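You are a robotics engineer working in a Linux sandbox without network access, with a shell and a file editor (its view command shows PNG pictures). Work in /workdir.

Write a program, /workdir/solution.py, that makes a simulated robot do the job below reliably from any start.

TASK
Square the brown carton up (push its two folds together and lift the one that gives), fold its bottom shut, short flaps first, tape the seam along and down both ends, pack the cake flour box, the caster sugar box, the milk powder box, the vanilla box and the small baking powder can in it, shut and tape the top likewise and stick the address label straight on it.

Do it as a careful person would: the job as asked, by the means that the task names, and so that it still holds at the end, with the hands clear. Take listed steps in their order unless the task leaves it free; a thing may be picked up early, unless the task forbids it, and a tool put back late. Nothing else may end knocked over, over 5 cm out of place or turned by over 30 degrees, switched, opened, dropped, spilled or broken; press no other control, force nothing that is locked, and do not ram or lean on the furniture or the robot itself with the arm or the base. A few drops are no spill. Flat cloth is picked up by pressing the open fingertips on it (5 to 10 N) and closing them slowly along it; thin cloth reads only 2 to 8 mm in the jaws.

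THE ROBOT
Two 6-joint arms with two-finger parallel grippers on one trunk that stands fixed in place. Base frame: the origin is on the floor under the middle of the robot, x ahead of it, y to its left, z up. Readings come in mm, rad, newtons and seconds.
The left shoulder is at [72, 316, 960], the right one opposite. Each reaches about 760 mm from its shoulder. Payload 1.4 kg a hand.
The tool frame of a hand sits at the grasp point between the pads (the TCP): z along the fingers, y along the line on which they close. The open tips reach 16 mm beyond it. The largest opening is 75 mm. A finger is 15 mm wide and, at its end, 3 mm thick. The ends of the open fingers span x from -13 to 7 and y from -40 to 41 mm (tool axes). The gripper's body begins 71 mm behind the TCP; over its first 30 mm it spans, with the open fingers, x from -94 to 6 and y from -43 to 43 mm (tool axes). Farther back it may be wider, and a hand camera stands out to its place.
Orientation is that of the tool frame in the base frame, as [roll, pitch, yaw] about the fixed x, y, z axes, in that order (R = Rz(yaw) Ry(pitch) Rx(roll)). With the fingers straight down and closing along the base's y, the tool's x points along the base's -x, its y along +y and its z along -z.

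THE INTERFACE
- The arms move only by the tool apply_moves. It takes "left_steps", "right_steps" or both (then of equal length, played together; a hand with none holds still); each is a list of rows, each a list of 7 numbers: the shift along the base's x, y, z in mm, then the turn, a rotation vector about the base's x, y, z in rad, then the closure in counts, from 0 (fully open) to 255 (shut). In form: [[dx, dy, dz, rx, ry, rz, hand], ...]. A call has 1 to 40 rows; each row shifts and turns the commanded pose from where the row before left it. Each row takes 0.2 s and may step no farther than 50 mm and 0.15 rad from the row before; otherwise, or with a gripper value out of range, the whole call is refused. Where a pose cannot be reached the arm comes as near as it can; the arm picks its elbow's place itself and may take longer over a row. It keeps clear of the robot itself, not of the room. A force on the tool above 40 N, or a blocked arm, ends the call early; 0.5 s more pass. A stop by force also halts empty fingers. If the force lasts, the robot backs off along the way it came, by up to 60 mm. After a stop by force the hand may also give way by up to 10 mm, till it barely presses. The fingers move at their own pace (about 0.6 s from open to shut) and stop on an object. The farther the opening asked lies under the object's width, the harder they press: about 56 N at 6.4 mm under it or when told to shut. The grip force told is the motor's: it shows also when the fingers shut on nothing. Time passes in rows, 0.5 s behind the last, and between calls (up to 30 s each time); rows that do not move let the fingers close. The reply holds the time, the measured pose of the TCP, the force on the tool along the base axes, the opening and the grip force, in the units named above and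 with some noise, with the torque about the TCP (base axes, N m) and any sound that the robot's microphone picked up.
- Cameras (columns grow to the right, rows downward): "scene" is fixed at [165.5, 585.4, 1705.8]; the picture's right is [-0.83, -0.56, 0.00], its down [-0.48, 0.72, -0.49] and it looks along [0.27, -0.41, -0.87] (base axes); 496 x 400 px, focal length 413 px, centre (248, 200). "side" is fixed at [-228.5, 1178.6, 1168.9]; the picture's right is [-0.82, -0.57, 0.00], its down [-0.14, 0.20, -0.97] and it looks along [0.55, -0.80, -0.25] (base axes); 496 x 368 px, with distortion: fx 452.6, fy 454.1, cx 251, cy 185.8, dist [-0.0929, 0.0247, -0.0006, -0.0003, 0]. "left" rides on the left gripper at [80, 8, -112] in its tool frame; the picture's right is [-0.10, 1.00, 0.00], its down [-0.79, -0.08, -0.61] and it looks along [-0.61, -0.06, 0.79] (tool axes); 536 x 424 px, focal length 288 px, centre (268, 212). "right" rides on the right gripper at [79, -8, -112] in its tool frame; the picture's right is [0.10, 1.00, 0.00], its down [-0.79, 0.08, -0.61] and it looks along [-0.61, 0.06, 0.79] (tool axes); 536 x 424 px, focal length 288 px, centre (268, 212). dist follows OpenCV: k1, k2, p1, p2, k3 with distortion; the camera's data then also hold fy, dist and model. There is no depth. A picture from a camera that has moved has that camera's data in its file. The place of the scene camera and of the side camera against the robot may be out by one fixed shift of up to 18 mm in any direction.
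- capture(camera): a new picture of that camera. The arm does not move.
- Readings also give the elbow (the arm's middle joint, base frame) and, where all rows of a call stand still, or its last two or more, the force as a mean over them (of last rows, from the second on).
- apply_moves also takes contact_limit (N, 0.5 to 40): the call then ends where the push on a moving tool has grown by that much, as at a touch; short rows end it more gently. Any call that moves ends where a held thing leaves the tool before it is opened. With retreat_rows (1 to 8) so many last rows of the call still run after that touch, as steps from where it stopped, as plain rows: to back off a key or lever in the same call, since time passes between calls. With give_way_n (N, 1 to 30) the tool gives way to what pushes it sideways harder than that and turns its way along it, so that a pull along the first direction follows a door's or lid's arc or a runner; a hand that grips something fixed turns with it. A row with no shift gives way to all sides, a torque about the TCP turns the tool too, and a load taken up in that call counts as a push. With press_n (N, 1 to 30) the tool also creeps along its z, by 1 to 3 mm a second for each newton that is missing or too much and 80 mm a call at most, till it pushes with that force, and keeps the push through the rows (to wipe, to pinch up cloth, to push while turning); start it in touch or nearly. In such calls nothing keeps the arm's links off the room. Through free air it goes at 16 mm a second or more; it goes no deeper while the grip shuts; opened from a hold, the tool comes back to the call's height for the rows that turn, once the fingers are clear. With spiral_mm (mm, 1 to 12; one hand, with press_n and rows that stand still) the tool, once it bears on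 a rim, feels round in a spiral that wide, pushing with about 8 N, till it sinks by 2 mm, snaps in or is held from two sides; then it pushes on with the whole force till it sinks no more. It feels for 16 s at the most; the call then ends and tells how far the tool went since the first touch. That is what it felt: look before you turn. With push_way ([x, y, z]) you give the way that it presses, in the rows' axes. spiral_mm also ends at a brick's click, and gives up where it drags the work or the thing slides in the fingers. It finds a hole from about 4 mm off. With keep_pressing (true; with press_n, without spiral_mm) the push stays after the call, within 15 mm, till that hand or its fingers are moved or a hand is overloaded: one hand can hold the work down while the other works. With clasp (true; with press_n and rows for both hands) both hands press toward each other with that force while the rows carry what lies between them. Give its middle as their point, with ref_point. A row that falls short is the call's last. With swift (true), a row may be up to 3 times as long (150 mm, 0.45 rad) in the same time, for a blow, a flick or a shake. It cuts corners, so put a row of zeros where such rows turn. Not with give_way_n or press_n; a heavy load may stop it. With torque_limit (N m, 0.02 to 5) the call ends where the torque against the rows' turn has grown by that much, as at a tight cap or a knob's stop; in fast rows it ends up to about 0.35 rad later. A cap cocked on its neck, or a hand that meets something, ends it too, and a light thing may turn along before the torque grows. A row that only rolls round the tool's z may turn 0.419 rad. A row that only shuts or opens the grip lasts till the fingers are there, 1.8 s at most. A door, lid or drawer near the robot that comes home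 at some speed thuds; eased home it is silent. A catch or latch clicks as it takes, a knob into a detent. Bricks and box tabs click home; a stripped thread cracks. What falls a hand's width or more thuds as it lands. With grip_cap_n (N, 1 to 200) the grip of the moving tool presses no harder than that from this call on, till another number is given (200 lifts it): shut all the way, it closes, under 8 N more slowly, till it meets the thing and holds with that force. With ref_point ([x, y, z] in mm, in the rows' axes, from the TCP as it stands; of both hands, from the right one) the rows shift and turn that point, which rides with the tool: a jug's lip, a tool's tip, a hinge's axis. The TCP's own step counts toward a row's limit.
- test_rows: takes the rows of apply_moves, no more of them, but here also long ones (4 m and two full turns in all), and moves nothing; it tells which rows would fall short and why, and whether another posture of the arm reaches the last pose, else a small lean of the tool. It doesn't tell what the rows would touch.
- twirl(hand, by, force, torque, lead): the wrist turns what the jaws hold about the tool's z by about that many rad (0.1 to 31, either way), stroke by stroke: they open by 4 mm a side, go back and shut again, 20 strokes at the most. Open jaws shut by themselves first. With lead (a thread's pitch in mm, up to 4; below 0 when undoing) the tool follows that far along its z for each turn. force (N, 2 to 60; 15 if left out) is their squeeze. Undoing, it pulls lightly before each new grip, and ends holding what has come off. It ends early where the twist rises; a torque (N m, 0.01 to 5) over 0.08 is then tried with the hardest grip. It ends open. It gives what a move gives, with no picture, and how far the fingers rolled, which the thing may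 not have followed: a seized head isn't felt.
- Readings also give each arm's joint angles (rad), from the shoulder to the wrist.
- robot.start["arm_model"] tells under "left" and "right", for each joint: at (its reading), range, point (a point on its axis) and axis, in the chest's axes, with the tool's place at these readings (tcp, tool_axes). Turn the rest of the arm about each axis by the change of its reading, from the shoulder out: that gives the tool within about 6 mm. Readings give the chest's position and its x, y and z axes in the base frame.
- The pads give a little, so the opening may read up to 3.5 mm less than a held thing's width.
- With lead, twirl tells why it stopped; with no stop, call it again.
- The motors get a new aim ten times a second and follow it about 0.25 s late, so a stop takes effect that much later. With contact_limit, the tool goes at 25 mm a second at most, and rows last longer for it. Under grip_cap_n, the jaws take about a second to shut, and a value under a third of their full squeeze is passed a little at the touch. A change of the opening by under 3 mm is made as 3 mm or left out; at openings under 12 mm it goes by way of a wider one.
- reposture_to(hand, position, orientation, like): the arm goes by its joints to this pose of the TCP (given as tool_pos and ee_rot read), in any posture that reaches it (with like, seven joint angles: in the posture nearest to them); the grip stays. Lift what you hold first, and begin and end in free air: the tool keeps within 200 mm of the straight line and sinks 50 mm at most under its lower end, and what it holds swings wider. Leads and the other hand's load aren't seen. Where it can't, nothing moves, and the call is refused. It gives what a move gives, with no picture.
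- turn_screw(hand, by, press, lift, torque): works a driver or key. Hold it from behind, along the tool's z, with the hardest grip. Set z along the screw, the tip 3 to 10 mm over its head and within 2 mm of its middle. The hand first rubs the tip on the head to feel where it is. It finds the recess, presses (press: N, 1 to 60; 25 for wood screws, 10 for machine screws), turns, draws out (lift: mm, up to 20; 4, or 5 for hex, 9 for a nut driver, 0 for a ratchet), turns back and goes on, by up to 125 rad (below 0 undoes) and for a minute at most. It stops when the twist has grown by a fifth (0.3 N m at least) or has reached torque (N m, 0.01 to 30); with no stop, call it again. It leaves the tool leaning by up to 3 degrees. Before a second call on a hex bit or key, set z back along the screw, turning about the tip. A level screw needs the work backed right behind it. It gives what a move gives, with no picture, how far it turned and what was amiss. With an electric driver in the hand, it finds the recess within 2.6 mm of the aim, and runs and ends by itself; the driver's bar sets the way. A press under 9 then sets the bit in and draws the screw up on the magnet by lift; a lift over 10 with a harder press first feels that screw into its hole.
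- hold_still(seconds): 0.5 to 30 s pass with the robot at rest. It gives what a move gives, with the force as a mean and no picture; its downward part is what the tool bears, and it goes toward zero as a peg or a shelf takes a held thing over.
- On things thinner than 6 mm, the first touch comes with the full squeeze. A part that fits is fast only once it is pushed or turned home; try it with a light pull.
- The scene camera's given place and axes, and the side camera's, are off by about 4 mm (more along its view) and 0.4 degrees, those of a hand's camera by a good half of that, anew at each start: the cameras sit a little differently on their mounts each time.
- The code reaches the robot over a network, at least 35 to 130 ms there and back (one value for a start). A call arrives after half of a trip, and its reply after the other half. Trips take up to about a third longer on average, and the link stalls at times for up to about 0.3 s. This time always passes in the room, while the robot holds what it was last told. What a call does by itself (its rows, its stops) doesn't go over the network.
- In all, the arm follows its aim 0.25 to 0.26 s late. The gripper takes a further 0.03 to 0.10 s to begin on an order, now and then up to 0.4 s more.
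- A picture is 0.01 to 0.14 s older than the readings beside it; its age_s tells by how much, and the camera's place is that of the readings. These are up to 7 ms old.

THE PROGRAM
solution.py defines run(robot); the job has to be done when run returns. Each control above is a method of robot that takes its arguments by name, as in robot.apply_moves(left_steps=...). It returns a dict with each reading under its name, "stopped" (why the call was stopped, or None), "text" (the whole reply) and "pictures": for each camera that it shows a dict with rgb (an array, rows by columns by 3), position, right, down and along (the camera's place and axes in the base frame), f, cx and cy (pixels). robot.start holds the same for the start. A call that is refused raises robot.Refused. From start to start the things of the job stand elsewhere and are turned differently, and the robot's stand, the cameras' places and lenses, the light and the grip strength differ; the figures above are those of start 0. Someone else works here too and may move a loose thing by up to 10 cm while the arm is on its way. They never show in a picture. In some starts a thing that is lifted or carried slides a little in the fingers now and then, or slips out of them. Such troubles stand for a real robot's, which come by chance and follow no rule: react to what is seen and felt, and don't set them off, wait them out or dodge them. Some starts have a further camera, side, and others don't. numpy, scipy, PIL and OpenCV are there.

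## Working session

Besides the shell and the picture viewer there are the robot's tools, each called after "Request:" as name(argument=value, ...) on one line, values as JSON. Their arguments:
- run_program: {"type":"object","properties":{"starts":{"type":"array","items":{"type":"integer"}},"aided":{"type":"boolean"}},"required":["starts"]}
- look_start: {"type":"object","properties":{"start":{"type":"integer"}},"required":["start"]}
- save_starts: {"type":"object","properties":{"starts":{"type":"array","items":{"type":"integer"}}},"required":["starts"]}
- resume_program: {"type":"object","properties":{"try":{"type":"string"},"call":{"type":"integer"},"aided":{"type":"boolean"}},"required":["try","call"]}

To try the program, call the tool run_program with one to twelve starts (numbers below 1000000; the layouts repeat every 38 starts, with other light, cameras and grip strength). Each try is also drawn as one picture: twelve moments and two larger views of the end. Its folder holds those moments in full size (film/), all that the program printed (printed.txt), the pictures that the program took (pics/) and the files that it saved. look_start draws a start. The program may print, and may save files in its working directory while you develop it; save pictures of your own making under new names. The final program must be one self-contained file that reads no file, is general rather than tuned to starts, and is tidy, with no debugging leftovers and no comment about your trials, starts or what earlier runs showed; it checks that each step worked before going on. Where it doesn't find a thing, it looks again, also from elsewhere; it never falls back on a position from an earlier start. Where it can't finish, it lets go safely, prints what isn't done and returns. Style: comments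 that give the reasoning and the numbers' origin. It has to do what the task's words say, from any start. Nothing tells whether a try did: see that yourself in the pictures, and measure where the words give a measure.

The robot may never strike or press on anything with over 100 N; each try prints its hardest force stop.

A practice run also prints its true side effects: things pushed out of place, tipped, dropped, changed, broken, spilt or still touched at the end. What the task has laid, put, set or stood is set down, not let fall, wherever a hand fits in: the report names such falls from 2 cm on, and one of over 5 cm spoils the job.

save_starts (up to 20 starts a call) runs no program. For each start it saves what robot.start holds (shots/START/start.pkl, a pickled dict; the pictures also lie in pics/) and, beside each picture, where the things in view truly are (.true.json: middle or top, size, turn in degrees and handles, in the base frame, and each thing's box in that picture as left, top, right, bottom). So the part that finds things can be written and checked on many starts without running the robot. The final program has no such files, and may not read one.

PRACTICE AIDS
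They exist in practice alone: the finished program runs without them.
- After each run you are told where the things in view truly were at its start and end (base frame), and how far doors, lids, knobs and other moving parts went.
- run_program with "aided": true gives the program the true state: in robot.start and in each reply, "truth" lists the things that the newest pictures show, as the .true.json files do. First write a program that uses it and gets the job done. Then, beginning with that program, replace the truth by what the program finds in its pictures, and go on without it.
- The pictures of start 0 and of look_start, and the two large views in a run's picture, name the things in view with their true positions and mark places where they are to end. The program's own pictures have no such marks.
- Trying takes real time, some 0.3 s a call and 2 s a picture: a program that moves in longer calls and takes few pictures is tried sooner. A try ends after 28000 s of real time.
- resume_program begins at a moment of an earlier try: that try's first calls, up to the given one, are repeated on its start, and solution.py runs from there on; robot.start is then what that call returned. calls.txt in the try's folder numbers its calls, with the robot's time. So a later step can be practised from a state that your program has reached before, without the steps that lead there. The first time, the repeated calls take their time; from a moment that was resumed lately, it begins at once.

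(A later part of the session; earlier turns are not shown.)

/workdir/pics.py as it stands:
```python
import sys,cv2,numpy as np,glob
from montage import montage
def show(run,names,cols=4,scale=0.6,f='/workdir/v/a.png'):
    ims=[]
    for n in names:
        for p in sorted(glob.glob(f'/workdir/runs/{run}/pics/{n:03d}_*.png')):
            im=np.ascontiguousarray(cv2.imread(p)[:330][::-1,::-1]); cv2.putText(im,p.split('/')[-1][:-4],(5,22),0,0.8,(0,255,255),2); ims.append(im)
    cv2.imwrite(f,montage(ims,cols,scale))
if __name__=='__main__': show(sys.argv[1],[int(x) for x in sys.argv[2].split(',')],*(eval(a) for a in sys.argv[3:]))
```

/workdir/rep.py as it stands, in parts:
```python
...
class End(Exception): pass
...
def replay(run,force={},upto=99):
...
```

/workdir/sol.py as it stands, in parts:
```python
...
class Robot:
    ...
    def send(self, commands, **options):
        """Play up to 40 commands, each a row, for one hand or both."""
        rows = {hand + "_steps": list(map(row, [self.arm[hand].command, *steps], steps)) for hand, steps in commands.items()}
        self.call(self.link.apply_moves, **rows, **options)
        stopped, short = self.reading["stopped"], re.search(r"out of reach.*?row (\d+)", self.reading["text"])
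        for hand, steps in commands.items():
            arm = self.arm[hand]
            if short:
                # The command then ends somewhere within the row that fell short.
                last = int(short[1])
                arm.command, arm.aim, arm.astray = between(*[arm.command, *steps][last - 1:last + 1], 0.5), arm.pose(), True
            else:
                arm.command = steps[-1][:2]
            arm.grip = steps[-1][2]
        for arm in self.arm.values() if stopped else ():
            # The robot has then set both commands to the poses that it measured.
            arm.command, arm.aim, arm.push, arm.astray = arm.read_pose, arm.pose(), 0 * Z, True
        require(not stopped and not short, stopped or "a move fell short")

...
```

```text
truly, parts that move: brown carton back bottom flap turns from 90 (shut) to 0 (open) degrees: 0 at the start, -19.4 to 90.3 on the way, 90 at the end; brown carton right bottom flap turns from 90 (shut) to 0 (open) degrees: -0 at the start, -0 to 147.9 on the way, 89.7 at the end; brown carton back wall turns from 90 (shut) to 0 (open) degrees: 178 at the start, 45 to 178 on the way, 90.3 at the end; brown carton right wall turns from 90 (shut) to 0 (open) degrees: 2 at the start, 2 to 135 on the way, 89.7 at the end; brown carton front bottom flap turns from 90 (shut) to 0 (open) degrees: 0 at the start, 0 to 90.3 on the way, 90 at the end; brown carton left bottom flap turns from 90 (shut) to 0 (open) degrees: 0 at the start, 0 to 143.5 on the way, 89.7 at the end; brown carton left wall turns from 90 (shut) to 0 (open) degrees: 2 at the start, 2 to 135 on the way, 89.7 at the end; brown carton back top flap turns from 90 (shut) to 0 (open) degrees: 0 at the start, -18.1 to 90.3 on the way, 90.3 at the end

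start 358: the program ran to its end; ended at 1826 s after 900 calls; force stops 0; side effects: none; picture: runs/131_start358/film.png
truly, at the start (base frame, mm): brown carton middle [431.0, 111.0, 742.0], turned -103.0 degrees; cake flour box middle [419.0, 615.0, 764.0], turned -11.0 degrees; brown carton inside top [388.0, 121.0, 818.0], turned -103.0 degrees; caster sugar box middle [403.0, 531.0, 761.0], turned -11.0 degrees; milk powder box middle [344.0, 464.0, 759.0], turned -11.0 degrees; vanilla box middle [336.0, 396.0, 758.0], turned -11.0 degrees; small baking powder can middle [439.0, 412.0, 764.0], turned -11.0 degrees; address label middle [379.0, -398.0, 823.0], turned -92.0 degrees; label feeder middle [405.0, -399.0, 785.0], turned -92.0 degrees; brown carton left bottom flap middle [356.0, 164.0, 748.0], turned to 0.0 degrees (shut 90.0, open 0.0); tape board middle [467.0, -330.0, 744.0], turned -92.0 degrees; red tape gun middle [474.0, -255.0, 777.0], turned -2.0 degrees; brown carton front bottom flap middle [344.0, 131.0, 742.0], turned to 0.0 degrees (shut 90.0, open 0.0); white goods tray middle [398.0, 507.0, 746.0], turned -11.0 degrees; brown carton left wall middle [439.0, 146.0, 748.0], turned to 2.0 degrees (shut 90.0, open 0.0); brown carton right wall middle [391.0, -69.0, 744.0], turned to 2.0 degrees (shut 90.0, open 0.0)
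truly, at the end (base frame, mm): brown carton middle [476.0, 74.0, 792.0], turned -95.0 degrees; cake flour box middle [361.0, 31.0, 767.0], turned 87.0 degrees; brown carton inside top [399.0, 81.0, 748.0], turned -95.0 degrees; caster sugar box middle [432.0, 29.0, 765.0], turned 85.0 degrees; milk powder box middle [438.0, 117.0, 762.0], turned 85.0 degrees; vanilla box middle [367.0, 138.0, 761.0], turned 84.0 degrees; small baking powder can middle [367.0, 63.0, 807.0], turned 163.0 degrees; address label middle [431.0, 72.0, 845.0], turned -5.0 degrees; label feeder middle [405.0, -399.0, 785.0], turned -92.0 degrees; white goods tray middle [398.0, 507.0, 746.0], turned -11.0 degrees; tape board middle [467.0, -330.0, 744.0], turned -92.0 degrees; red tape gun middle [479.0, -254.0, 777.0], turned -3.0 degrees; brown carton left wall middle [409.0, 191.0, 792.0], turned to 89.3 degrees (shut 90.0, open 0.0); brown carton left top flap middle [406.0, 153.0, 839.0], turned to 89.9 degrees (shut 90.0, open 0.0); brown carton left bottom flap middle [406.0, 153.0, 745.0], turned to 89.7 degrees (shut 90.0, open 0.0); brown carton back top flap middle [361.0, 83.0, 843.0], turned to 90.2 degrees (shut 90.0, open 0.0)
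truly, parts that move: brown carton left bottom flap turns from 90 (shut) to 0 (open) degrees: 0 at the start, 0 to 143.7 on the way, 89.7 at the end; brown carton front bottom flap turns from 90 (shut) to 0 (open) degrees: 0 at the start, 0 to 90.3 on the way, 90 at the end; brown carton left wall turns from 90 (shut) to 0 (open) degrees: 2 at the start, 2 to 135 on the way, 89.3 at the end; brown carton right wall turns from 90 (shut) to 0 (open) degrees: 2 at the start, 2 to 135 on the way, 89.3 at the end; brown carton left top flap turns from 90 (shut) to 0 (open) degrees: 0 at the start, -63.4 to 129.6 on the way, 89.9 at the end; brown carton right bottom flap turns from 90 (shut) to 0 (open) degrees: -0 at the start, -0 to 145.6 on the way, 89.7 at the end; brown carton back bottom flap turns from 90 (shut) to 0 (open) degrees: 0 at the start, -18.5 to 90.3 on the way, 90 at the end; brown carton back wall turns from 90 (shut) to 0 (open) degrees: 178 at the start, 45 to 178 on the way, 90.7 at the end
While trying to pack the vanilla box: stopped in row 4 (left hand): the held thing left the tool; the commanded pose is now the measured one.
While trying to pack the vanilla box: stopped in row 4 (left hand): the held thing left the tool; the commanded pose is now the measured one.
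While trying to fold a long flap: the carton is not where it was.
While trying to lay the label on: the fingers caught the feeder.

start 359: the program ran to its end; ended at 1641 s after 825 calls; force stops 0; side effects: none; picture: runs/131_start359/film.png
truly, at the start (base frame, mm): brown carton middle [502.0, 124.0, 742.0], turned -91.0 degrees; cake flour box middle [475.0, 328.0, 764.0], turned -177.0 degrees; brown carton inside top [458.0, 125.0, 818.0], turned -91.0 degrees; caster sugar box middle [470.0, 412.0, 761.0], turned -177.0 degrees; milk powder box middle [510.0, 492.0, 759.0], turned -177.0 degrees; vanilla box middle [501.0, 560.0, 758.0], turned -177.0 degrees; small baking powder can middle [405.0, 519.0, 764.0], turned -177.0 degrees; address label middle [431.0, -364.0, 823.0], turned -87.0 degrees; brown carton back bottom flap middle [410.0, -24.0, 751.0], turned to 0.0 degrees (shut 90.0, open 0.0); brown carton right bottom flap middle [413.0, -59.0, 744.0], turned to -0.0 degrees (shut 90.0, open 0.0); brown carton front bottom flap middle [413.0, 126.0, 742.0], turned to 0.0 degrees (shut 90.0, open 0.0); brown carton left bottom flap middle [418.0, 161.0, 748.0], turned to 0.0 degrees (shut 90.0, open 0.0); brown carton back wall middle [499.0, -26.0, 751.0], turned to 178.0 degrees (shut 90.0, open 0.0); brown carton right wall middle [498.0, -61.0, 744.0], turned to 2.0 degrees (shut 90.0, open 0.0); brown carton left wall middle [503.0, 159.0, 748.0], turned to 2.0 degrees (shut 90.0, open 0.0); brown carton back top flap middle [588.0, -28.0, 751.0], turned to 0.0 degrees (shut 90.0, open 0.0)
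truly, at the end (base frame, mm): brown carton middle [506.0, 60.0, 792.0], turned -91.0 degrees; cake flour box middle [395.0, 13.0, 767.0], turned -93.0 degrees; brown carton inside top [429.0, 62.0, 748.0], turned -91.0 degrees; caster sugar box middle [463.0, 7.0, 765.0], turned -92.0 degrees; milk powder box middle [463.0, 100.0, 762.0], turned -92.0 degrees; vanilla box middle [390.0, 117.0, 761.0], turned -92.0 degrees; small baking powder can middle [394.0, 43.0, 807.0], turned -11.0 degrees; address label middle [462.0, 61.0, 845.0], turned -1.0 degrees; label feeder middle [457.0, -363.0, 785.0], turned -87.0 degrees; white goods tray middle [468.0, 438.0, 746.0], turned -177.0 degrees; tape board middle [512.0, -288.0, 744.0], turned -87.0 degrees; brown carton left wall middle [431.0, 173.0, 792.0], turned to 89.6 degrees (shut 90.0, open 0.0); brown carton left top flap middle [430.0, 135.0, 839.0], turned to 90.0 degrees (shut 90.0, open 0.0); red tape gun middle [510.0, -211.0, 777.0], turned 4.0 degrees; brown carton left bottom flap middle [430.0, 135.0, 745.0], turned to 89.7 degrees (shut 90.0, open 0.0); brown carton back top flap middle [390.0, 61.0, 843.0], turned to 90.2 degrees (shut 90.0, open 0.0)
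truly, parts that move: brown carton back bottom flap turns from 90 (shut) to 0 (open) degrees: 0 at the start, -17.3 to 90.3 on the way, 90 at the end; brown carton right bottom flap turns from 90 (shut) to 0 (open) degrees: -0 at the start, -0 to 148.1 on the way, 89.7 at the end; brown carton front bottom flap turns from 90 (shut) to 0 (open) degrees: 0 at the start, -1.1 to 90.3 on the way, 90 at the end; brown carton left bottom flap turns from 90 (shut) to 0 (open) degrees: 0 at the start, 0 to 145.7 on the way, 89.7 at the end; brown carton back wall turns from 90 (shut) to 0 (open) degrees: 178 at the start, 45 to 178 on the way, 90.4 at the end; brown carton right wall turns from 90 (shut) to 0 (open) degrees: 2 at the start, 2 to 135 on the way, 89.6 at the end; brown carton left wall turns from 90 (shut) to 0 (open) degrees: 2 at the start, 2 to 135 on the way, 89.6 at the end; brown carton back top flap turns from 90 (shut) to 0 (open) degrees: 0 at the start, -18 to 90.3 on the way, 90.2 at the end
While trying to tape the seam's other half: stopped in row 8 (right hand): the held thing left the tool; the commanded pose is now the measured one.

start 360: the program ran to its end; ended at 1736 s after 858 calls; force stops 0; side effects: none; picture: runs/131_start360/film.png
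truly, at the start (base frame, mm): brown carton middle [338.0, 49.0, 742.0], turned -96.0 degrees; cake flour box middle [307.0, 325.0, 764.0], turned -178.0 degrees; brown carton inside top [294.0, 53.0, 818.0], turned -96.0 degrees; caster sugar box middle [304.0, 410.0, 761.0], turned -178.0 degrees; milk powder box middle [346.0, 489.0, 759.0], turned -178.0 degrees; vanilla box middle [338.0, 557.0, 758.0], turned -178.0 degrees; small baking powder can middle [242.0, 518.0, 764.0], turned -178.0 degrees; address label middle [320.0, -459.0, 823.0], turned -90.0 degrees; label feeder middle [346.0, -459.0, 785.0], turned -90.0 degrees; red tape gun middle [409.0, -312.0, 777.0], turned 0.0 degrees; tape board middle [405.0, -387.0, 744.0], turned -90.0 degrees; brown carton right wall middle [320.0, -135.0, 744.0], turned to 2.0 degrees (shut 90.0, open 0.0); white goods tray middle [303.0, 435.0, 746.0], turned -178.0 degrees; brown carton right top flap middle [405.0, -143.0, 744.0], turned to -0.0 degrees (shut 90.0, open 0.0); brown carton right bottom flap middle [235.0, -127.0, 744.0], turned to -0.0 degrees (shut 90.0, open 0.0); brown carton back wall middle [323.0, -100.0, 751.0], turned to 178.0 degrees (shut 90.0, open 0.0)
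truly, at the end (base frame, mm): brown carton middle [493.0, -34.0, 792.0], turned -97.0 degrees; cake flour box middle [371.0, -73.0, 767.0], turned -97.0 degrees; brown carton inside top [417.0, -25.0, 748.0], turned -97.0 degrees; caster sugar box middle [442.0, -81.0, 765.0], turned -98.0 degrees; milk powder box middle [454.0, 5.0, 762.0], turned -96.0 degrees; vanilla box middle [379.0, 32.0, 761.0], turned -99.0 degrees; small baking powder can middle [378.0, -40.0, 807.0], turned -36.0 degrees; address label middle [456.0, -31.0, 845.0], turned -7.0 degrees; label feeder middle [346.0, -459.0, 785.0], turned -90.0 degrees; white goods tray middle [303.0, 435.0, 746.0], turned -178.0 degrees; tape board middle [405.0, -387.0, 744.0], turned -90.0 degrees; red tape gun middle [409.0, -308.0, 777.0], turned 0.0 degrees; checked tea towel middle [607.0, 524.0, 762.0], its own corners [[524.0, 596.0, 745.0], [524.0, 463.0, 745.0], [680.0, 456.0, 780.0], [650.0, 596.0, 746.0]], 21% lying open; small blue tray middle [605.0, 525.0, 760.0], turned -90.0 degrees; brown carton right wall middle [403.0, -136.0, 792.0], turned to 89.6 degrees (shut 90.0, open 0.0); brown carton right top flap middle [408.0, -98.0, 839.0], turned to 90.0 degrees (shut 90.0, open 0.0)
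truly, parts that move: brown carton right wall turns from 90 (shut) to 0 (open) degrees: 2 at the start, 2 to 135 on the way, 89.6 at the end; brown carton right top flap turns from 90 (shut) to 0 (open) degrees: -0 at the start, -67 to 98.7 on the way, 90 at the end; brown carton right bottom flap turns from 90 (shut) to 0 (open) degrees: -0 at the start, -0 to 146.9 on the way, 89.7 at the end; brown carton back wall turns from 90 (shut) to 0 (open) degrees: 178 at the start, 45 to 178 on the way, 90.4 at the end; brown carton back top flap turns from 90 (shut) to 0 (open) degrees: 0 at the start, -21.3 to 90.3 on the way, 90.3 at the end; brown carton left wall turns from 90 (shut) to 0 (open) degrees: 2 at the start, 2 to 135 on the way, 89.6 at the end; brown carton left bottom flap turns from 90 (shut) to 0 (open) degrees: 0 at the start, 0 to 143.6 on the way, 89.7 at the end; brown carton left top flap turns from 90 (shut) to 0 (open) degrees: 0 at the start, -51.7 to 124.7 on the way, 90 at the end
While trying to tape the seam's other half: the tape does not take on the end wall.

start 361: the program ran to its end; ended at 1680 s after 802 calls; force stops 0; side effects: none; picture: runs/131_start361/film.png
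truly, at the start (base frame, mm): brown carton middle [452.0, 77.0, 742.0], turned -101.0 degrees; cake flour box middle [587.0, 371.0, 764.0], turned -88.0 degrees; brown carton inside top [408.0, 85.0, 818.0], turned -101.0 degrees; caster sugar box middle [502.0, 368.0, 761.0], turned -88.0 degrees; milk powder box middle [423.0, 411.0, 759.0], turned -88.0 degrees; vanilla box middle [356.0, 404.0, 758.0], turned -88.0 degrees; small baking powder can middle [393.0, 307.0, 764.0], turned -88.0 degrees; address label middle [459.0, -466.0, 823.0], turned -75.0 degrees; brown carton back bottom flap middle [337.0, -54.0, 751.0], turned to 0.0 degrees (shut 90.0, open 0.0); brown carton back wall middle [424.0, -71.0, 751.0], turned to 178.0 degrees (shut 90.0, open 0.0); brown carton front bottom flap middle [365.0, 93.0, 742.0], turned to 0.0 degrees (shut 90.0, open 0.0); brown carton left bottom flap middle [375.0, 127.0, 748.0], turned to 0.0 degrees (shut 90.0, open 0.0); brown carton left wall middle [459.0, 111.0, 748.0], turned to 2.0 degrees (shut 90.0, open 0.0); brown carton back top flap middle [512.0, -87.0, 751.0], turned to 0.0 degrees (shut 90.0, open 0.0); brown carton front top flap middle [539.0, 60.0, 742.0], turned to 0.0 degrees (shut 90.0, open 0.0); brown carton left top flap middle [542.0, 96.0, 748.0], turned to 0.0 degrees (shut 90.0, open 0.0)
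truly, at the end (base frame, mm): brown carton middle [538.0, 1.0, 792.0], turned -101.0 degrees; cake flour box middle [419.0, -23.0, 768.0], turned 80.0 degrees; brown carton inside top [463.0, 16.0, 748.0], turned -101.0 degrees; caster sugar box middle [486.0, -39.0, 765.0], turned 79.0 degrees; milk powder box middle [504.0, 48.0, 762.0], turned 80.0 degrees; vanilla box middle [434.0, 75.0, 761.0], turned -100.0 degrees; small baking powder can middle [428.0, 10.0, 805.0], turned 90.0 degrees; address label middle [498.0, 6.0, 845.0], turned -10.0 degrees; label feeder middle [484.0, -460.0, 785.0], turned -75.0 degrees; white goods tray middle [477.0, 368.0, 746.0], turned -88.0 degrees; tape board middle [523.0, -375.0, 744.0], turned -75.0 degrees; red tape gun middle [503.0, -295.0, 777.0], turned 15.0 degrees; brown carton left wall middle [483.0, 125.0, 792.0], turned to 89.1 degrees (shut 90.0, open 0.0); brown carton left top flap middle [476.0, 87.0, 839.0], turned to 89.9 degrees (shut 90.0, open 0.0); brown carton right wall middle [441.0, -95.0, 792.0], turned to 89.1 degrees (shut 90.0, open 0.0)
truly, parts that move: brown carton back bottom flap turns from 90 (shut) to 0 (open) degrees: 0 at the start, -17.9 to 90.3 on the way, 90 at the end; brown carton back wall turns from 90 (shut) to 0 (open) degrees: 178 at the start, 45 to 178 on the way, 90.9 at the end; brown carton front bottom flap turns from 90 (shut) to 0 (open) degrees: 0 at the start, -1.5 to 90.3 on the way, 90 at the end; brown carton left bottom flap turns from 90 (shut) to 0 (open) degrees: 0 at the start, 0 to 143.5 on the way, 89.7 at the end; brown carton left wall turns from 90 (shut) to 0 (open) degrees: 2 at the start, 2 to 135 on the way, 89.1 at the end; brown carton back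 top flap turns from 90 (shut) to 0 (open) degrees: 0 at the start, -19.7 to 90.3 on the way, 90.3 at the end; brown carton front top flap turns from 90 (shut) to 0 (open) degrees: 0 at the start, -22.5 to 90.3 on the way, 90.2 at the end; brown carton left top flap turns from 90 (shut) to 0 (open) degrees: 0 at the start, -67.5 to 130.2 on the way, 89.9 at the end

start 362: the program ran to its end; ended at 1764 s after 841 calls; force stops 0; side effects: none; picture: runs/131_start362/film.png
truly, at the start (base frame, mm): brown carton middle [415.0, 173.0, 742.0], turned -100.0 degrees; cake flour box middle [505.0, 425.0, 764.0], turned -90.0 degrees; brown carton inside top [371.0, 180.0, 818.0], turned -100.0 degrees; caster sugar box middle [420.0, 425.0, 761.0], turned -90.0 degrees; milk powder box middle [343.0, 470.0, 759.0], turned -90.0 degrees; vanilla box middle [275.0, 465.0, 758.0], turned -90.0 degrees; small baking powder can middle [310.0, 367.0, 764.0], turned -90.0 degrees; address label middle [320.0, -359.0, 823.0], turned -90.0 degrees; label feeder middle [346.0, -359.0, 785.0], turned -90.0 degrees; tape board middle [405.0, -287.0, 744.0], turned -90.0 degrees; red tape gun middle [409.0, -212.0, 777.0], turned 0.0 degrees; white goods tray middle [395.0, 425.0, 746.0], turned -90.0 degrees; brown carton right wall middle [385.0, -10.0, 744.0], turned to 2.0 degrees (shut 90.0, open 0.0); brown carton right bottom flap middle [301.0, 5.0, 744.0], turned to -0.0 degrees (shut 90.0, open 0.0); brown carton right top flap middle [468.0, -23.0, 744.0], turned to -0.0 degrees (shut 90.0, open 0.0); brown carton back wall middle [390.0, 25.0, 751.0], turned to 178.0 degrees (shut 90.0, open 0.0)
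truly, at the end (base frame, mm): brown carton middle [495.0, 80.0, 792.0], turned -95.0 degrees; cake flour box middle [375.0, 48.0, 767.0], turned 84.0 degrees; brown carton inside top [418.0, 87.0, 748.0], turned -95.0 degrees; caster sugar box middle [442.0, 37.0, 765.0], turned 84.0 degrees; milk powder box middle [455.0, 126.0, 762.0], turned -95.0 degrees; vanilla box middle [381.0, 148.0, 761.0], turned -97.0 degrees; small baking powder can middle [382.0, 75.0, 806.0], turned 75.0 degrees; address label middle [455.0, 79.0, 845.0], turned -7.0 degrees; label feeder middle [346.0, -359.0, 785.0], turned -90.0 degrees; white goods tray middle [395.0, 425.0, 746.0], turned -90.0 degrees; tape board middle [405.0, -287.0, 744.0], turned -90.0 degrees; brown carton left wall middle [429.0, 198.0, 792.0], turned to 89.4 degrees (shut 90.0, open 0.0); brown carton left top flap middle [425.0, 160.0, 839.0], turned to 90.0 degrees (shut 90.0, open 0.0); red tape gun middle [405.0, -217.0, 777.0], turned -1.0 degrees; checked tea towel middle [607.0, 624.0, 762.0], its own corners [[524.0, 696.0, 745.0], [524.0, 563.0, 745.0], [680.0, 556.0, 780.0], [650.0, 696.0, 746.0]], 21% lying open; small blue tray middle [605.0, 625.0, 760.0], turned -90.0 degrees
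truly, parts that move: brown carton right wall turns from 90 (shut) to 0 (open) degrees: 2 at the start, 2 to 135 on the way, 89.4 at the end; brown carton right bottom flap turns from 90 (shut) to 0 (open) degrees: -0 at the start, -0 to 146.9 on the way, 89.7 at the end; brown carton right top flap turns from 90 (shut) to 0 (open) degrees: -0 at the start, -61.4 to 98.6 on the way, 90 at the end; brown carton back wall turns from 90 (shut) to 0 (open) degrees: 178 at the start, 45 to 178 on the way, 90.6 at the end; brown carton left bottom flap turns from 90 (shut) to 0 (open) degrees: 0 at the start, 0 to 142.7 on the way, 89.7 at the end; brown carton front bottom flap turns from 90 (shut) to 0 (open) degrees: 0 at the start, -0.8 to 90.3 on the way, 90 at the end; brown carton left wall turns from 90 (shut) to 0 (open) degrees: 2 at the start, 2 to 135 on the way, 89.4 at the end; brown carton left top flap turns from 90 (shut) to 0 (open) degrees: 0 at the start, -57.8 to 126.3 on the way, 90 at the end
While trying to tape the seam's other half: the carton is not where it was.
While trying to press the label down: the carton is not where it was.

start 363: the program ran to its end; ended at 1677 s after 832 calls; force stops 0; side effects: none; picture: runs/131_start363/film.png
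truly, at the start (base frame, mm): brown carton middle [507.0, 59.0, 742.0], turned -90.0 degrees; cake flour box middle [460.0, 320.0, 764.0], turned 172.0 degrees; brown carton inside top [463.0, 59.0, 818.0], turned -90.0 degrees; caster sugar box middle [472.0, 404.0, 761.0], turned 172.0 degrees; milk powder box middle [527.0, 475.0, 759.0], turned 172.0 degrees; vanilla box middle [531.0, 543.0, 758.0], turned 172.0 degrees; small baking powder can middle [429.0, 521.0, 764.0], turned 172.0 degrees; address label middle [469.0, -452.0, 823.0], turned -91.0 degrees; label feeder middle [495.0, -453.0, 785.0], turned -91.0 degrees; tape board middle [556.0, -382.0, 744.0], turned -91.0 degrees; red tape gun middle [560.0, -307.0, 777.0], turned -1.0 degrees; brown carton right bottom flap middle [421.0, -126.0, 744.0], turned to -0.0 degrees (shut 90.0, open 0.0); white goods tray middle [475.0, 429.0, 746.0], turned 172.0 degrees; brown carton back bottom flap middle [417.0, -90.0, 751.0], turned to 0.0 degrees (shut 90.0, open 0.0); brown carton back wall middle [506.0, -91.0, 751.0], turned to 178.0 degrees (shut 90.0, open 0.0)
truly, at the end (base frame, mm): brown carton middle [541.0, 17.0, 792.0], turned -98.0 degrees; cake flour box middle [422.0, -15.0, 767.0], turned -99.0 degrees; brown carton inside top [465.0, 28.0, 748.0], turned -98.0 degrees; caster sugar box middle [489.0, -29.0, 765.0], turned -99.0 degrees; milk powder box middle [503.0, 52.0, 761.0], turned -101.0 degrees; vanilla box middle [433.0, 92.0, 761.0], turned -100.0 degrees; small baking powder can middle [432.0, 12.0, 807.0], turned -49.0 degrees; address label middle [495.0, 21.0, 845.0], turned -8.0 degrees; label feeder middle [495.0, -453.0, 785.0], turned -91.0 degrees; white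 goods tray middle [475.0, 429.0, 746.0], turned 172.0 degrees; tape board middle [555.0, -382.0, 744.0], turned -91.0 degrees; red tape gun middle [554.0, -297.0, 777.0], turned 0.0 degrees; brown carton left wall middle [480.0, 138.0, 792.0], turned to 89.4 degrees (shut 90.0, open 0.0); brown carton left top flap middle [475.0, 100.0, 839.0], turned to 90.0 degrees (shut 90.0, open 0.0); brown carton right wall middle [449.0, -84.0, 792.0], turned to 89.4 degrees (shut 90.0, open 0.0)
truly, parts that move: brown carton right bottom flap turns from 90 (shut) to 0 (open) degrees: -0 at the start, -0 to 147.2 on the way, 89.7 at the end; brown carton back bottom flap turns from 90 (shut) to 0 (open) degrees: 0 at the start, -4.4 to 90.3 on the way, 90 at the end; brown carton back wall turns from 90 (shut) to 0 (open) degrees: 178 at the start, 45 to 178 on the way, 90.6 at the end; brown carton right wall turns from 90 (shut) to 0 (open) degrees: 2 at the start, 2 to 135 on the way, 89.4 at the end; brown carton left bottom flap turns from 90 (shut) to 0 (open) degrees: 0 at the start, 0 to 143.6 on the way, 89.7 at the end; brown carton front bottom flap turns from 90 (shut) to 0 (open) degrees: 0 at the start, -2.2 to 90.3 on the way, 90 at the end; brown carton left wall turns from 90 (shut) to 0 (open) degrees: 2 at the start, 2 to 135 on the way, 89.4 at the end; brown carton back top flap turns from 90 (shut) to 0 (open) degrees: 0 at the start, -17.2 to 90.3 on the way, 90.2 at the end
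While trying to fold a long flap: the carton is not where it was.

start 364: the program ran to its end; ended at 1769 s after 882 calls; force stops 0; side effects: none; picture: runs/131_start364/film.png
truly, at the start (base frame, mm): brown carton middle [365.0, 70.0, 742.0], turned -82.0 degrees; cake flour box middle [328.0, 282.0, 764.0], turned -177.0 degrees; brown carton inside top [321.0, 64.0, 818.0], turned -82.0 degrees; caster sugar box middle [324.0, 367.0, 761.0], turned -177.0 degrees; milk powder box middle [366.0, 446.0, 759.0], turned -177.0 degrees; vanilla box middle [357.0, 514.0, 758.0], turned -177.0 degrees; small baking powder can middle [261.0, 474.0, 764.0], turned -177.0 degrees; address label middle [290.0, -458.0, 823.0], turned -89.0 degrees; label feeder middle [316.0, -457.0, 785.0], turned -89.0 degrees; red tape gun middle [376.0, -309.0, 777.0], turned 1.0 degrees; tape board middle [374.0, -384.0, 744.0], turned -89.0 degrees; white goods tray middle [323.0, 392.0, 746.0], turned -177.0 degrees; brown carton right bottom flap middle [307.0, -125.0, 744.0], turned to -0.0 degrees (shut 90.0, open 0.0); brown carton right wall middle [391.0, -113.0, 744.0], turned to 2.0 degrees (shut 90.0, open 0.0); brown carton back bottom flap middle [299.0, -90.0, 751.0], turned to 0.0 degrees (shut 90.0, open 0.0); brown carton back wall middle [386.0, -78.0, 751.0], turned to 178.0 degrees (shut 90.0, open 0.0)
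truly, at the end (base frame, mm): brown carton middle [448.0, -55.0, 792.0], turned -100.0 degrees; cake flour box middle [326.0, -88.0, 767.0], turned -100.0 degrees; brown carton inside top [373.0, -42.0, 748.0], turned -100.0 degrees; caster sugar box middle [396.0, -95.0, 765.0], turned -100.0 degrees; milk powder box middle [413.0, -8.0, 762.0], turned -99.0 degrees; vanilla box middle [342.0, 22.0, 761.0], turned -101.0 degrees; small baking powder can middle [335.0, -57.0, 807.0], turned -37.0 degrees; address label middle [406.0, -49.0, 845.0], turned -9.0 degrees; label feeder middle [316.0, -457.0, 785.0], turned -89.0 degrees; white goods tray middle [323.0, 392.0, 746.0], turned -177.0 degrees; tape board middle [374.0, -384.0, 744.0], turned -89.0 degrees; red tape gun middle [376.0, -308.0, 777.0], turned 1.0 degrees; checked tea towel middle [607.0, 574.0, 762.0], its own corners [[524.0, 646.0, 745.0], [524.0, 513.0, 745.0], [680.0, 506.0, 780.0], [650.0, 646.0, 746.0]], 21% lying open; brown carton right wall middle [353.0, -153.0, 792.0], turned to 89.4 degrees (shut 90.0, open 0.0); small blue tray middle [605.0, 575.0, 760.0], turned -90.0 degrees; brown carton right top flap middle [360.0, -115.0, 839.0], turned to 89.9 degrees (shut 90.0, open 0.0)
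truly, parts that move: brown carton right bottom flap turns from 90 (shut) to 0 (open) degrees: -0 at the start, -0 to 149.5 on the way, 89.7 at the end; brown carton right wall turns from 90 (shut) to 0 (open) degrees: 2 at the start, 2 to 135 on the way, 89.4 at the end; brown carton back bottom flap turns from 90 (shut) to 0 (open) degrees: 0 at the start, -8.9 to 90.4 on the way, 90 at the end; brown carton back wall turns from 90 (shut) to 0 (open) degrees: 178 at the start, 45 to 178 on the way, 90.6 at the end; brown carton left wall turns from 90 (shut) to 0 (open) degrees: 2 at the start, 2 to 135 on the way, 89.4 at the end; brown carton left top flap turns from 90 (shut) to 0 (open) degrees: 0 at the start, -68 to 124.6 on the way, 89.9 at the end; brown carton left bottom flap turns from 90 (shut) to 0 (open) degrees: 0 at the start, 0 to 141.5 on the way, 89.7 at the end; brown carton front bottom flap turns from 90 (shut) to 0 (open) degrees: 0 at the start, 0 to 90.3 on the way, 90 at the end
While trying to fold a long flap: the carton is not where it was.
While trying to turn the carton round: the carton is not where it was.

start 365: the program ran to its end; ended at 1725 s after 830 calls; force stops 0; side effects: none; picture: runs/131_start365/film.png
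truly, at the start (base frame, mm): brown carton middle [450.0, 188.0, 742.0], turned -90.0 degrees; cake flour box middle [605.0, 475.0, 764.0], turned -90.0 degrees; brown carton inside top [406.0, 188.0, 818.0], turned -90.0 degrees; caster sugar box middle [520.0, 475.0, 761.0], turned -90.0 degrees; milk powder box middle [443.0, 520.0, 759.0], turned -90.0 degrees; vanilla box middle [375.0, 515.0, 758.0], turned -90.0 degrees; small baking powder can middle [410.0, 417.0, 764.0], turned -90.0 degrees; address label middle [437.0, -339.0, 823.0], turned -87.0 degrees; brown carton back bottom flap middle [362.0, 38.0, 751.0], turned to 0.0 degrees (shut 90.0, open 0.0); brown carton right bottom flap middle [366.0, 2.0, 744.0], turned to -0.0 degrees (shut 90.0, open 0.0); brown carton back wall middle [451.0, 38.0, 751.0], turned to 178.0 degrees (shut 90.0, open 0.0); brown carton right wall middle [451.0, 3.0, 744.0], turned to 2.0 degrees (shut 90.0, open 0.0); brown carton front bottom flap middle [361.0, 187.0, 742.0], turned to 0.0 degrees (shut 90.0, open 0.0); brown carton left bottom flap middle [365.0, 223.0, 748.0], turned to 0.0 degrees (shut 90.0, open 0.0); brown carton left wall middle [450.0, 223.0, 748.0], turned to 2.0 degrees (shut 90.0, open 0.0); brown carton back top flap middle [540.0, 38.0, 751.0], turned to 0.0 degrees (shut 90.0, open 0.0)
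truly, at the end (base frame, mm): brown carton middle [530.0, 79.0, 792.0], turned -93.0 degrees; cake flour box middle [419.0, 35.0, 767.0], turned 86.0 degrees; brown carton inside top [453.0, 83.0, 748.0], turned -93.0 degrees; caster sugar box middle [487.0, 34.0, 765.0], turned 85.0 degrees; milk powder box middle [491.0, 123.0, 762.0], turned -95.0 degrees; vanilla box middle [416.0, 141.0, 761.0], turned -92.0 degrees; small baking powder can middle [419.0, 61.0, 807.0], turned 77.0 degrees; address label middle [491.0, 76.0, 845.0], turned -3.0 degrees; label feeder middle [463.0, -338.0, 785.0], turned -87.0 degrees; white goods tray middle [495.0, 475.0, 746.0], turned -90.0 degrees; tape board middle [519.0, -263.0, 744.0], turned -87.0 degrees; brown carton left wall middle [459.0, 194.0, 792.0], turned to 89.3 degrees (shut 90.0, open 0.0); brown carton left top flap middle [457.0, 155.0, 839.0], turned to 89.9 degrees (shut 90.0, open 0.0); red tape gun middle [517.0, -190.0, 777.0], turned 2.0 degrees; brown carton left bottom flap middle [457.0, 155.0, 745.0], turned to 89.7 degrees (shut 90.0, open 0.0); brown carton back top flap middle [414.0, 83.0, 843.0], turned to 90.2 degrees (shut 90.0, open 0.0)
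truly, parts that move: brown carton back bottom flap turns from 90 (shut) to 0 (open) degrees: 0 at the start, -17.9 to 90.4 on the way, 90 at the end; brown carton right bottom flap turns from 90 (shut) to 0 (open) degrees: -0 at the start, -0 to 152.1 on the way, 89.7 at the end; brown carton back wall turns from 90 (shut) to 0 (open) degrees: 178 at the start, 45 to 178 on the way, 90.7 at the end; brown carton right wall turns from 90 (shut) to 0 (open) degrees: 2 at the start, 2 to 135 on the way, 89.3 at the end; brown carton front bottom flap turns from 90 (shut) to 0 (open) degrees: 0 at the start, 0 to 90.4 on the way, 90 at the end; brown carton left bottom flap turns from 90 (shut) to 0 (open) degrees: 0 at the start, 0 to 142.7 on the way, 89.7 at the end; brown carton left wall turns from 90 (shut) to 0 (open) degrees: 2 at the start, 2 to 135 on the way, 89.3 at the end; brown carton back top flap turns from 90 (shut) to 0 (open) degrees: 0 at the start, -19.9 to 90.3 on the way, 90.2 at the end
While trying to fold a long flap: the carton is not where it was.
While trying to fold a long flap: the carton is not where it was.

start 366: the program ran to its end; ended at 1627 s after 794 calls; force stops 0; side effects: none; picture: runs/131_start366/film.png
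truly, at the start (base frame, mm): brown carton middle [422.0, 74.0, 742.0], turned -102.0 degrees; cake flour box middle [555.0, 325.0, 764.0], turned -90.0 degrees; brown carton inside top [378.0, 83.0, 818.0], turned -102.0 degrees; caster sugar box middle [470.0, 325.0, 761.0], turned -90.0 degrees; milk powder box middle [393.0, 370.0, 759.0], turned -90.0 degrees; vanilla box middle [325.0, 365.0, 758.0], turned -90.0 degrees; small baking powder can middle [360.0, 267.0, 764.0], turned -90.0 degrees; address label middle [373.0, -492.0, 823.0], turned -97.0 degrees; brown carton back bottom flap middle [304.0, -55.0, 751.0], turned to 0.0 degrees (shut 90.0, open 0.0); white goods tray middle [445.0, 325.0, 746.0], turned -90.0 degrees; brown carton back wall middle [391.0, -73.0, 751.0], turned to 178.0 degrees (shut 90.0, open 0.0); brown carton front bottom flap middle [335.0, 92.0, 742.0], turned to 0.0 degrees (shut 90.0, open 0.0); brown carton left bottom flap middle [346.0, 125.0, 748.0], turned to 0.0 degrees (shut 90.0, open 0.0); brown carton left wall middle [429.0, 108.0, 748.0], turned to 2.0 degrees (shut 90.0, open 0.0); brown carton back top flap middle [478.0, -91.0, 751.0], turned to 0.0 degrees (shut 90.0, open 0.0); brown carton front top flap middle [509.0, 56.0, 742.0], turned to 0.0 degrees (shut 90.0, open 0.0)
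truly, at the end (base frame, mm): brown carton middle [540.0, -5.0, 792.0], turned -101.0 degrees; cake flour box middle [419.0, -26.0, 767.0], turned 79.0 degrees; brown carton inside top [465.0, 10.0, 748.0], turned -101.0 degrees; caster sugar box middle [486.0, -44.0, 765.0], turned 79.0 degrees; milk powder box middle [505.0, 41.0, 762.0], turned 77.0 degrees; vanilla box middle [437.0, 76.0, 761.0], turned -102.0 degrees; small baking powder can middle [428.0, 3.0, 805.0], turned 110.0 degrees; address label middle [502.0, 0.0, 845.0], turned -11.0 degrees; label feeder middle [399.0, -495.0, 785.0], turned -97.0 degrees; tape board middle [466.0, -430.0, 744.0], turned -97.0 degrees; white goods tray middle [445.0, 326.0, 746.0], turned -90.0 degrees; red tape gun middle [481.0, -359.0, 777.0], turned -8.0 degrees; checked tea towel middle [657.0, 525.0, 762.0], its own corners [[574.0, 596.0, 745.0], [574.0, 464.0, 745.0], [729.0, 456.0, 780.0], [699.0, 596.0, 746.0]], 21% lying open; small blue tray middle [655.0, 525.0, 760.0], turned -90.0 degrees; brown carton left wall middle [487.0, 118.0, 792.0], turned to 89.0 degrees (shut 90.0, open 0.0); brown carton left top flap middle [480.0, 81.0, 839.0], turned to 89.9 degrees (shut 90.0, open 0.0)
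truly, parts that move: brown carton back bottom flap turns from 90 (shut) to 0 (open) degrees: 0 at the start, -17.5 to 90.3 on the way, 90 at the end; brown carton back wall turns from 90 (shut) to 0 (open) degrees: 178 at the start, 45 to 178 on the way, 91 at the end; brown carton front bottom flap turns from 90 (shut) to 0 (open) degrees: 0 at the start, -0.6 to 90.3 on the way, 90 at the end; brown carton left bottom flap turns from 90 (shut) to 0 (open) degrees: 0 at the start, 0 to 143.5 on the way, 89.7 at the end; brown carton left wall turns from 90 (shut) to 0 (open) degrees: 2 at the start, 2 to 135 on the way, 89 at the end; brown carton back top flap turns from 90 (shut) to 0 (open) degrees: 0 at the start, -18.7 to 90.3 on the way, 90.3 at the end; brown carton front top flap turns from 90 (shut) to 0 (open) degrees: 0 at the start, -22.6 to 90.3 on the way, 90.2 at the end; brown carton right wall turns from 90 (shut) to 0 (open) degrees: 2 at the start, 2 to 135 on the way, 89 at the end
```

```bash
cd /workdir; L=$(ls runs/131_start346/pics/*.png | xargs -n1 basename | awk -F_ '$1>395 && $1<480' | sed 's/.png//;s/_left/L/;s/_right/R/' | tr '\n' ' '); echo $L; N=$(ls runs/131_start346/pics/*.png | xargs -n1 basename | awk -F_ '$1>403 && $1<480 {print $1+0}' | head -16 | paste -sd,); python3 pics.py 131_start346 $N 4 0.8; awk '$1>=378 && $1<=425' runs/131_start346/calls.txt | sed 's/apply_moves/m/' | tr '\n' ';'; ls runs/131_start346/film; grep -n "def arm_balls" -B22 -A22 src/b_room.py; (export OPENBLAS_NUM_THREADS=1; cat > wb6.py <<'E'
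import sys,pickle
import rep,sol
from sol import *
def f(job,name):
    l=job.link; job.link=None; pickle.dump(job,open('/workdir/j346_%s.pkl'%sys.argv[1][:3],'wb')); job.link=l
    print('WAY',w0(job,name)); raise rep.End('x')
w0=sol.way_in; sol.way_in=f
rep.replay(sys.argv[1],{},8)
E
nohup python3 wb6.py 131_start346 >/dev/null 2>&1 &)
```

```text
400L 401R 404L 405R 410L 411R 419L 420R 424L 425R 431L 432R 436L 450L 451R 454L 457L 460L 463L 466L 469L 473L
378 839.9 s m;379 840.9 s m;380 841.0 s capture;381 841.1 s capture;382 844.7 s m;383 850.3 s hold_still;384 852.0 s m;385 854.6 s m;386 855.5 s m;387 855.6 s capture;388 855.7 s capture;389 863.6 s m;390 864.6 s m;391 865.7 s m;392 865.8 s capture;393 866.9 s m;394 868.0 s m;395 869.0 s m;396 870.4 s m;397 877.0 s m;398 878.7 s m;399 879.5 s m;400 880.7 s m;401 881.7 s m;402 883.8 s m;403 888.7 s m;404 890.5 s m;405 890.6 s capture;406 890.8 s capture;407 896.0 s m;408 896.8 s m;409 896.9 s capture;410 899.3 s m;411 900.1 s m;412 900.2 s capture;413 901.6 s m;414 902.4 s m;415 902.5 s capture;416 904.3 s m;417 905.1 s m;418 905.2 s capture;419 907.0 s m;420 907.8 s m;421 907.9 s capture;422 909.5 s m;423 910.3 s m;424 910.4 s capture;425 917.9 s m;00_0s.png
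01_28s.png
02_100s.png
03_127s.png
04_169s.png
05_268s.png
06_345s.png
07_481s.png
08_602s.png
09_745s.png
10_1028s.png
11_1082s.png
22-
23-def apartness(a, b):
24-    return (cdist(a[:, :3], b[:, :3]) - a[:, 3:] - b[:, 3]).min()
25-
26-
27-def carried(balls, p, R):
28-    return np.column_stack([p + balls[:, :3] @ R.T, balls[:, 3]])
29-
30-
31-def rod(a, b, radius, count):
32-    return np.column_stack([np.linspace(a, b, count), np.full(count, radius)])
33-
34-
35-# The gripper in tool axes, as stated and as measured in the scene camera's pictures: a finger is a
36-# wedge from its 20 x 3 mm end to its 110 x 25 mm root; behind come rail, motor and camera.
37-FINGER = np.vstack([rod((x0, y0, 16), (x1, y1, -58), 0, 8) for y0, y1 in ((0, 0), (3, 25))
38-                    for x0, x1 in zip(np.linspace(-13, 7, 5), np.linspace(-107, 7, 5))])
39-HAND_BODY = np.vstack([rod((x, -33, -75), (x, 33, -75), 12, 5) for x in np.linspace(-88, -6, 5)]
40-                      + [rod((-44, 0, -110), (-44, 0, -170), 30, 3), rod((-83, 0, -98), (-83, 0, -98), 18, 1),
41-                         rod((0, 0, -122), (55, 0, -122), 8, 4), rod((82, -8, -123), (82, 8, -123), 21, 2)])
42-
43-
44:def arm_balls(hand, q, width, held=None):
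45-    """The arm from the elbow on, with what it holds (balls in tool axes)."""
46-    p, R, points, axes = chain(hand, q)
47-    finger, normal = FINGER + [0, width / 2, 0, 0], -SIDE[hand] * axes[4]
48-    on_tool = [finger, finger * [1, -1, 1, 1], HAND_BODY] + ([] if held is None else [held])
49-    knuckle = points[3] - 40 * normal
50-    return np.vstack([carried(np.vstack(on_tool), p, R), rod(points[4] - 70 * normal, points[4] - 40 * normal, 32, 2),
51-                      rod(knuckle - 14 * axes[3], knuckle + 14 * axes[3], 35, 2), rod(points[2], points[3], 30, 8)])
52-
53-
54-class Room:
55-    """The things round the arms, each a list of boxes under its name."""
56-
57-    def __init__(self):
58-        # The robot's beam is taken 8 mm larger all round, as the robot keeps its arms that far from it.
59-        square = np.eye(3)
60-        self.things = {"table": [Box((700, 0, TABLE - 50), square, (1060, 1800, 100))],
61-                       "robot": [Box((34, 0, 830), square, (284, 856, 82)), Box((0, 0, 1300), square, (70, 70, 900))]}
62-
63-    def boxes(self, but=()):
64-        return [box for name, boxes in self.things.items() if name not in but for box in boxes]
65-
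66-    def clearance(self, balls, others=None, but=()):
```

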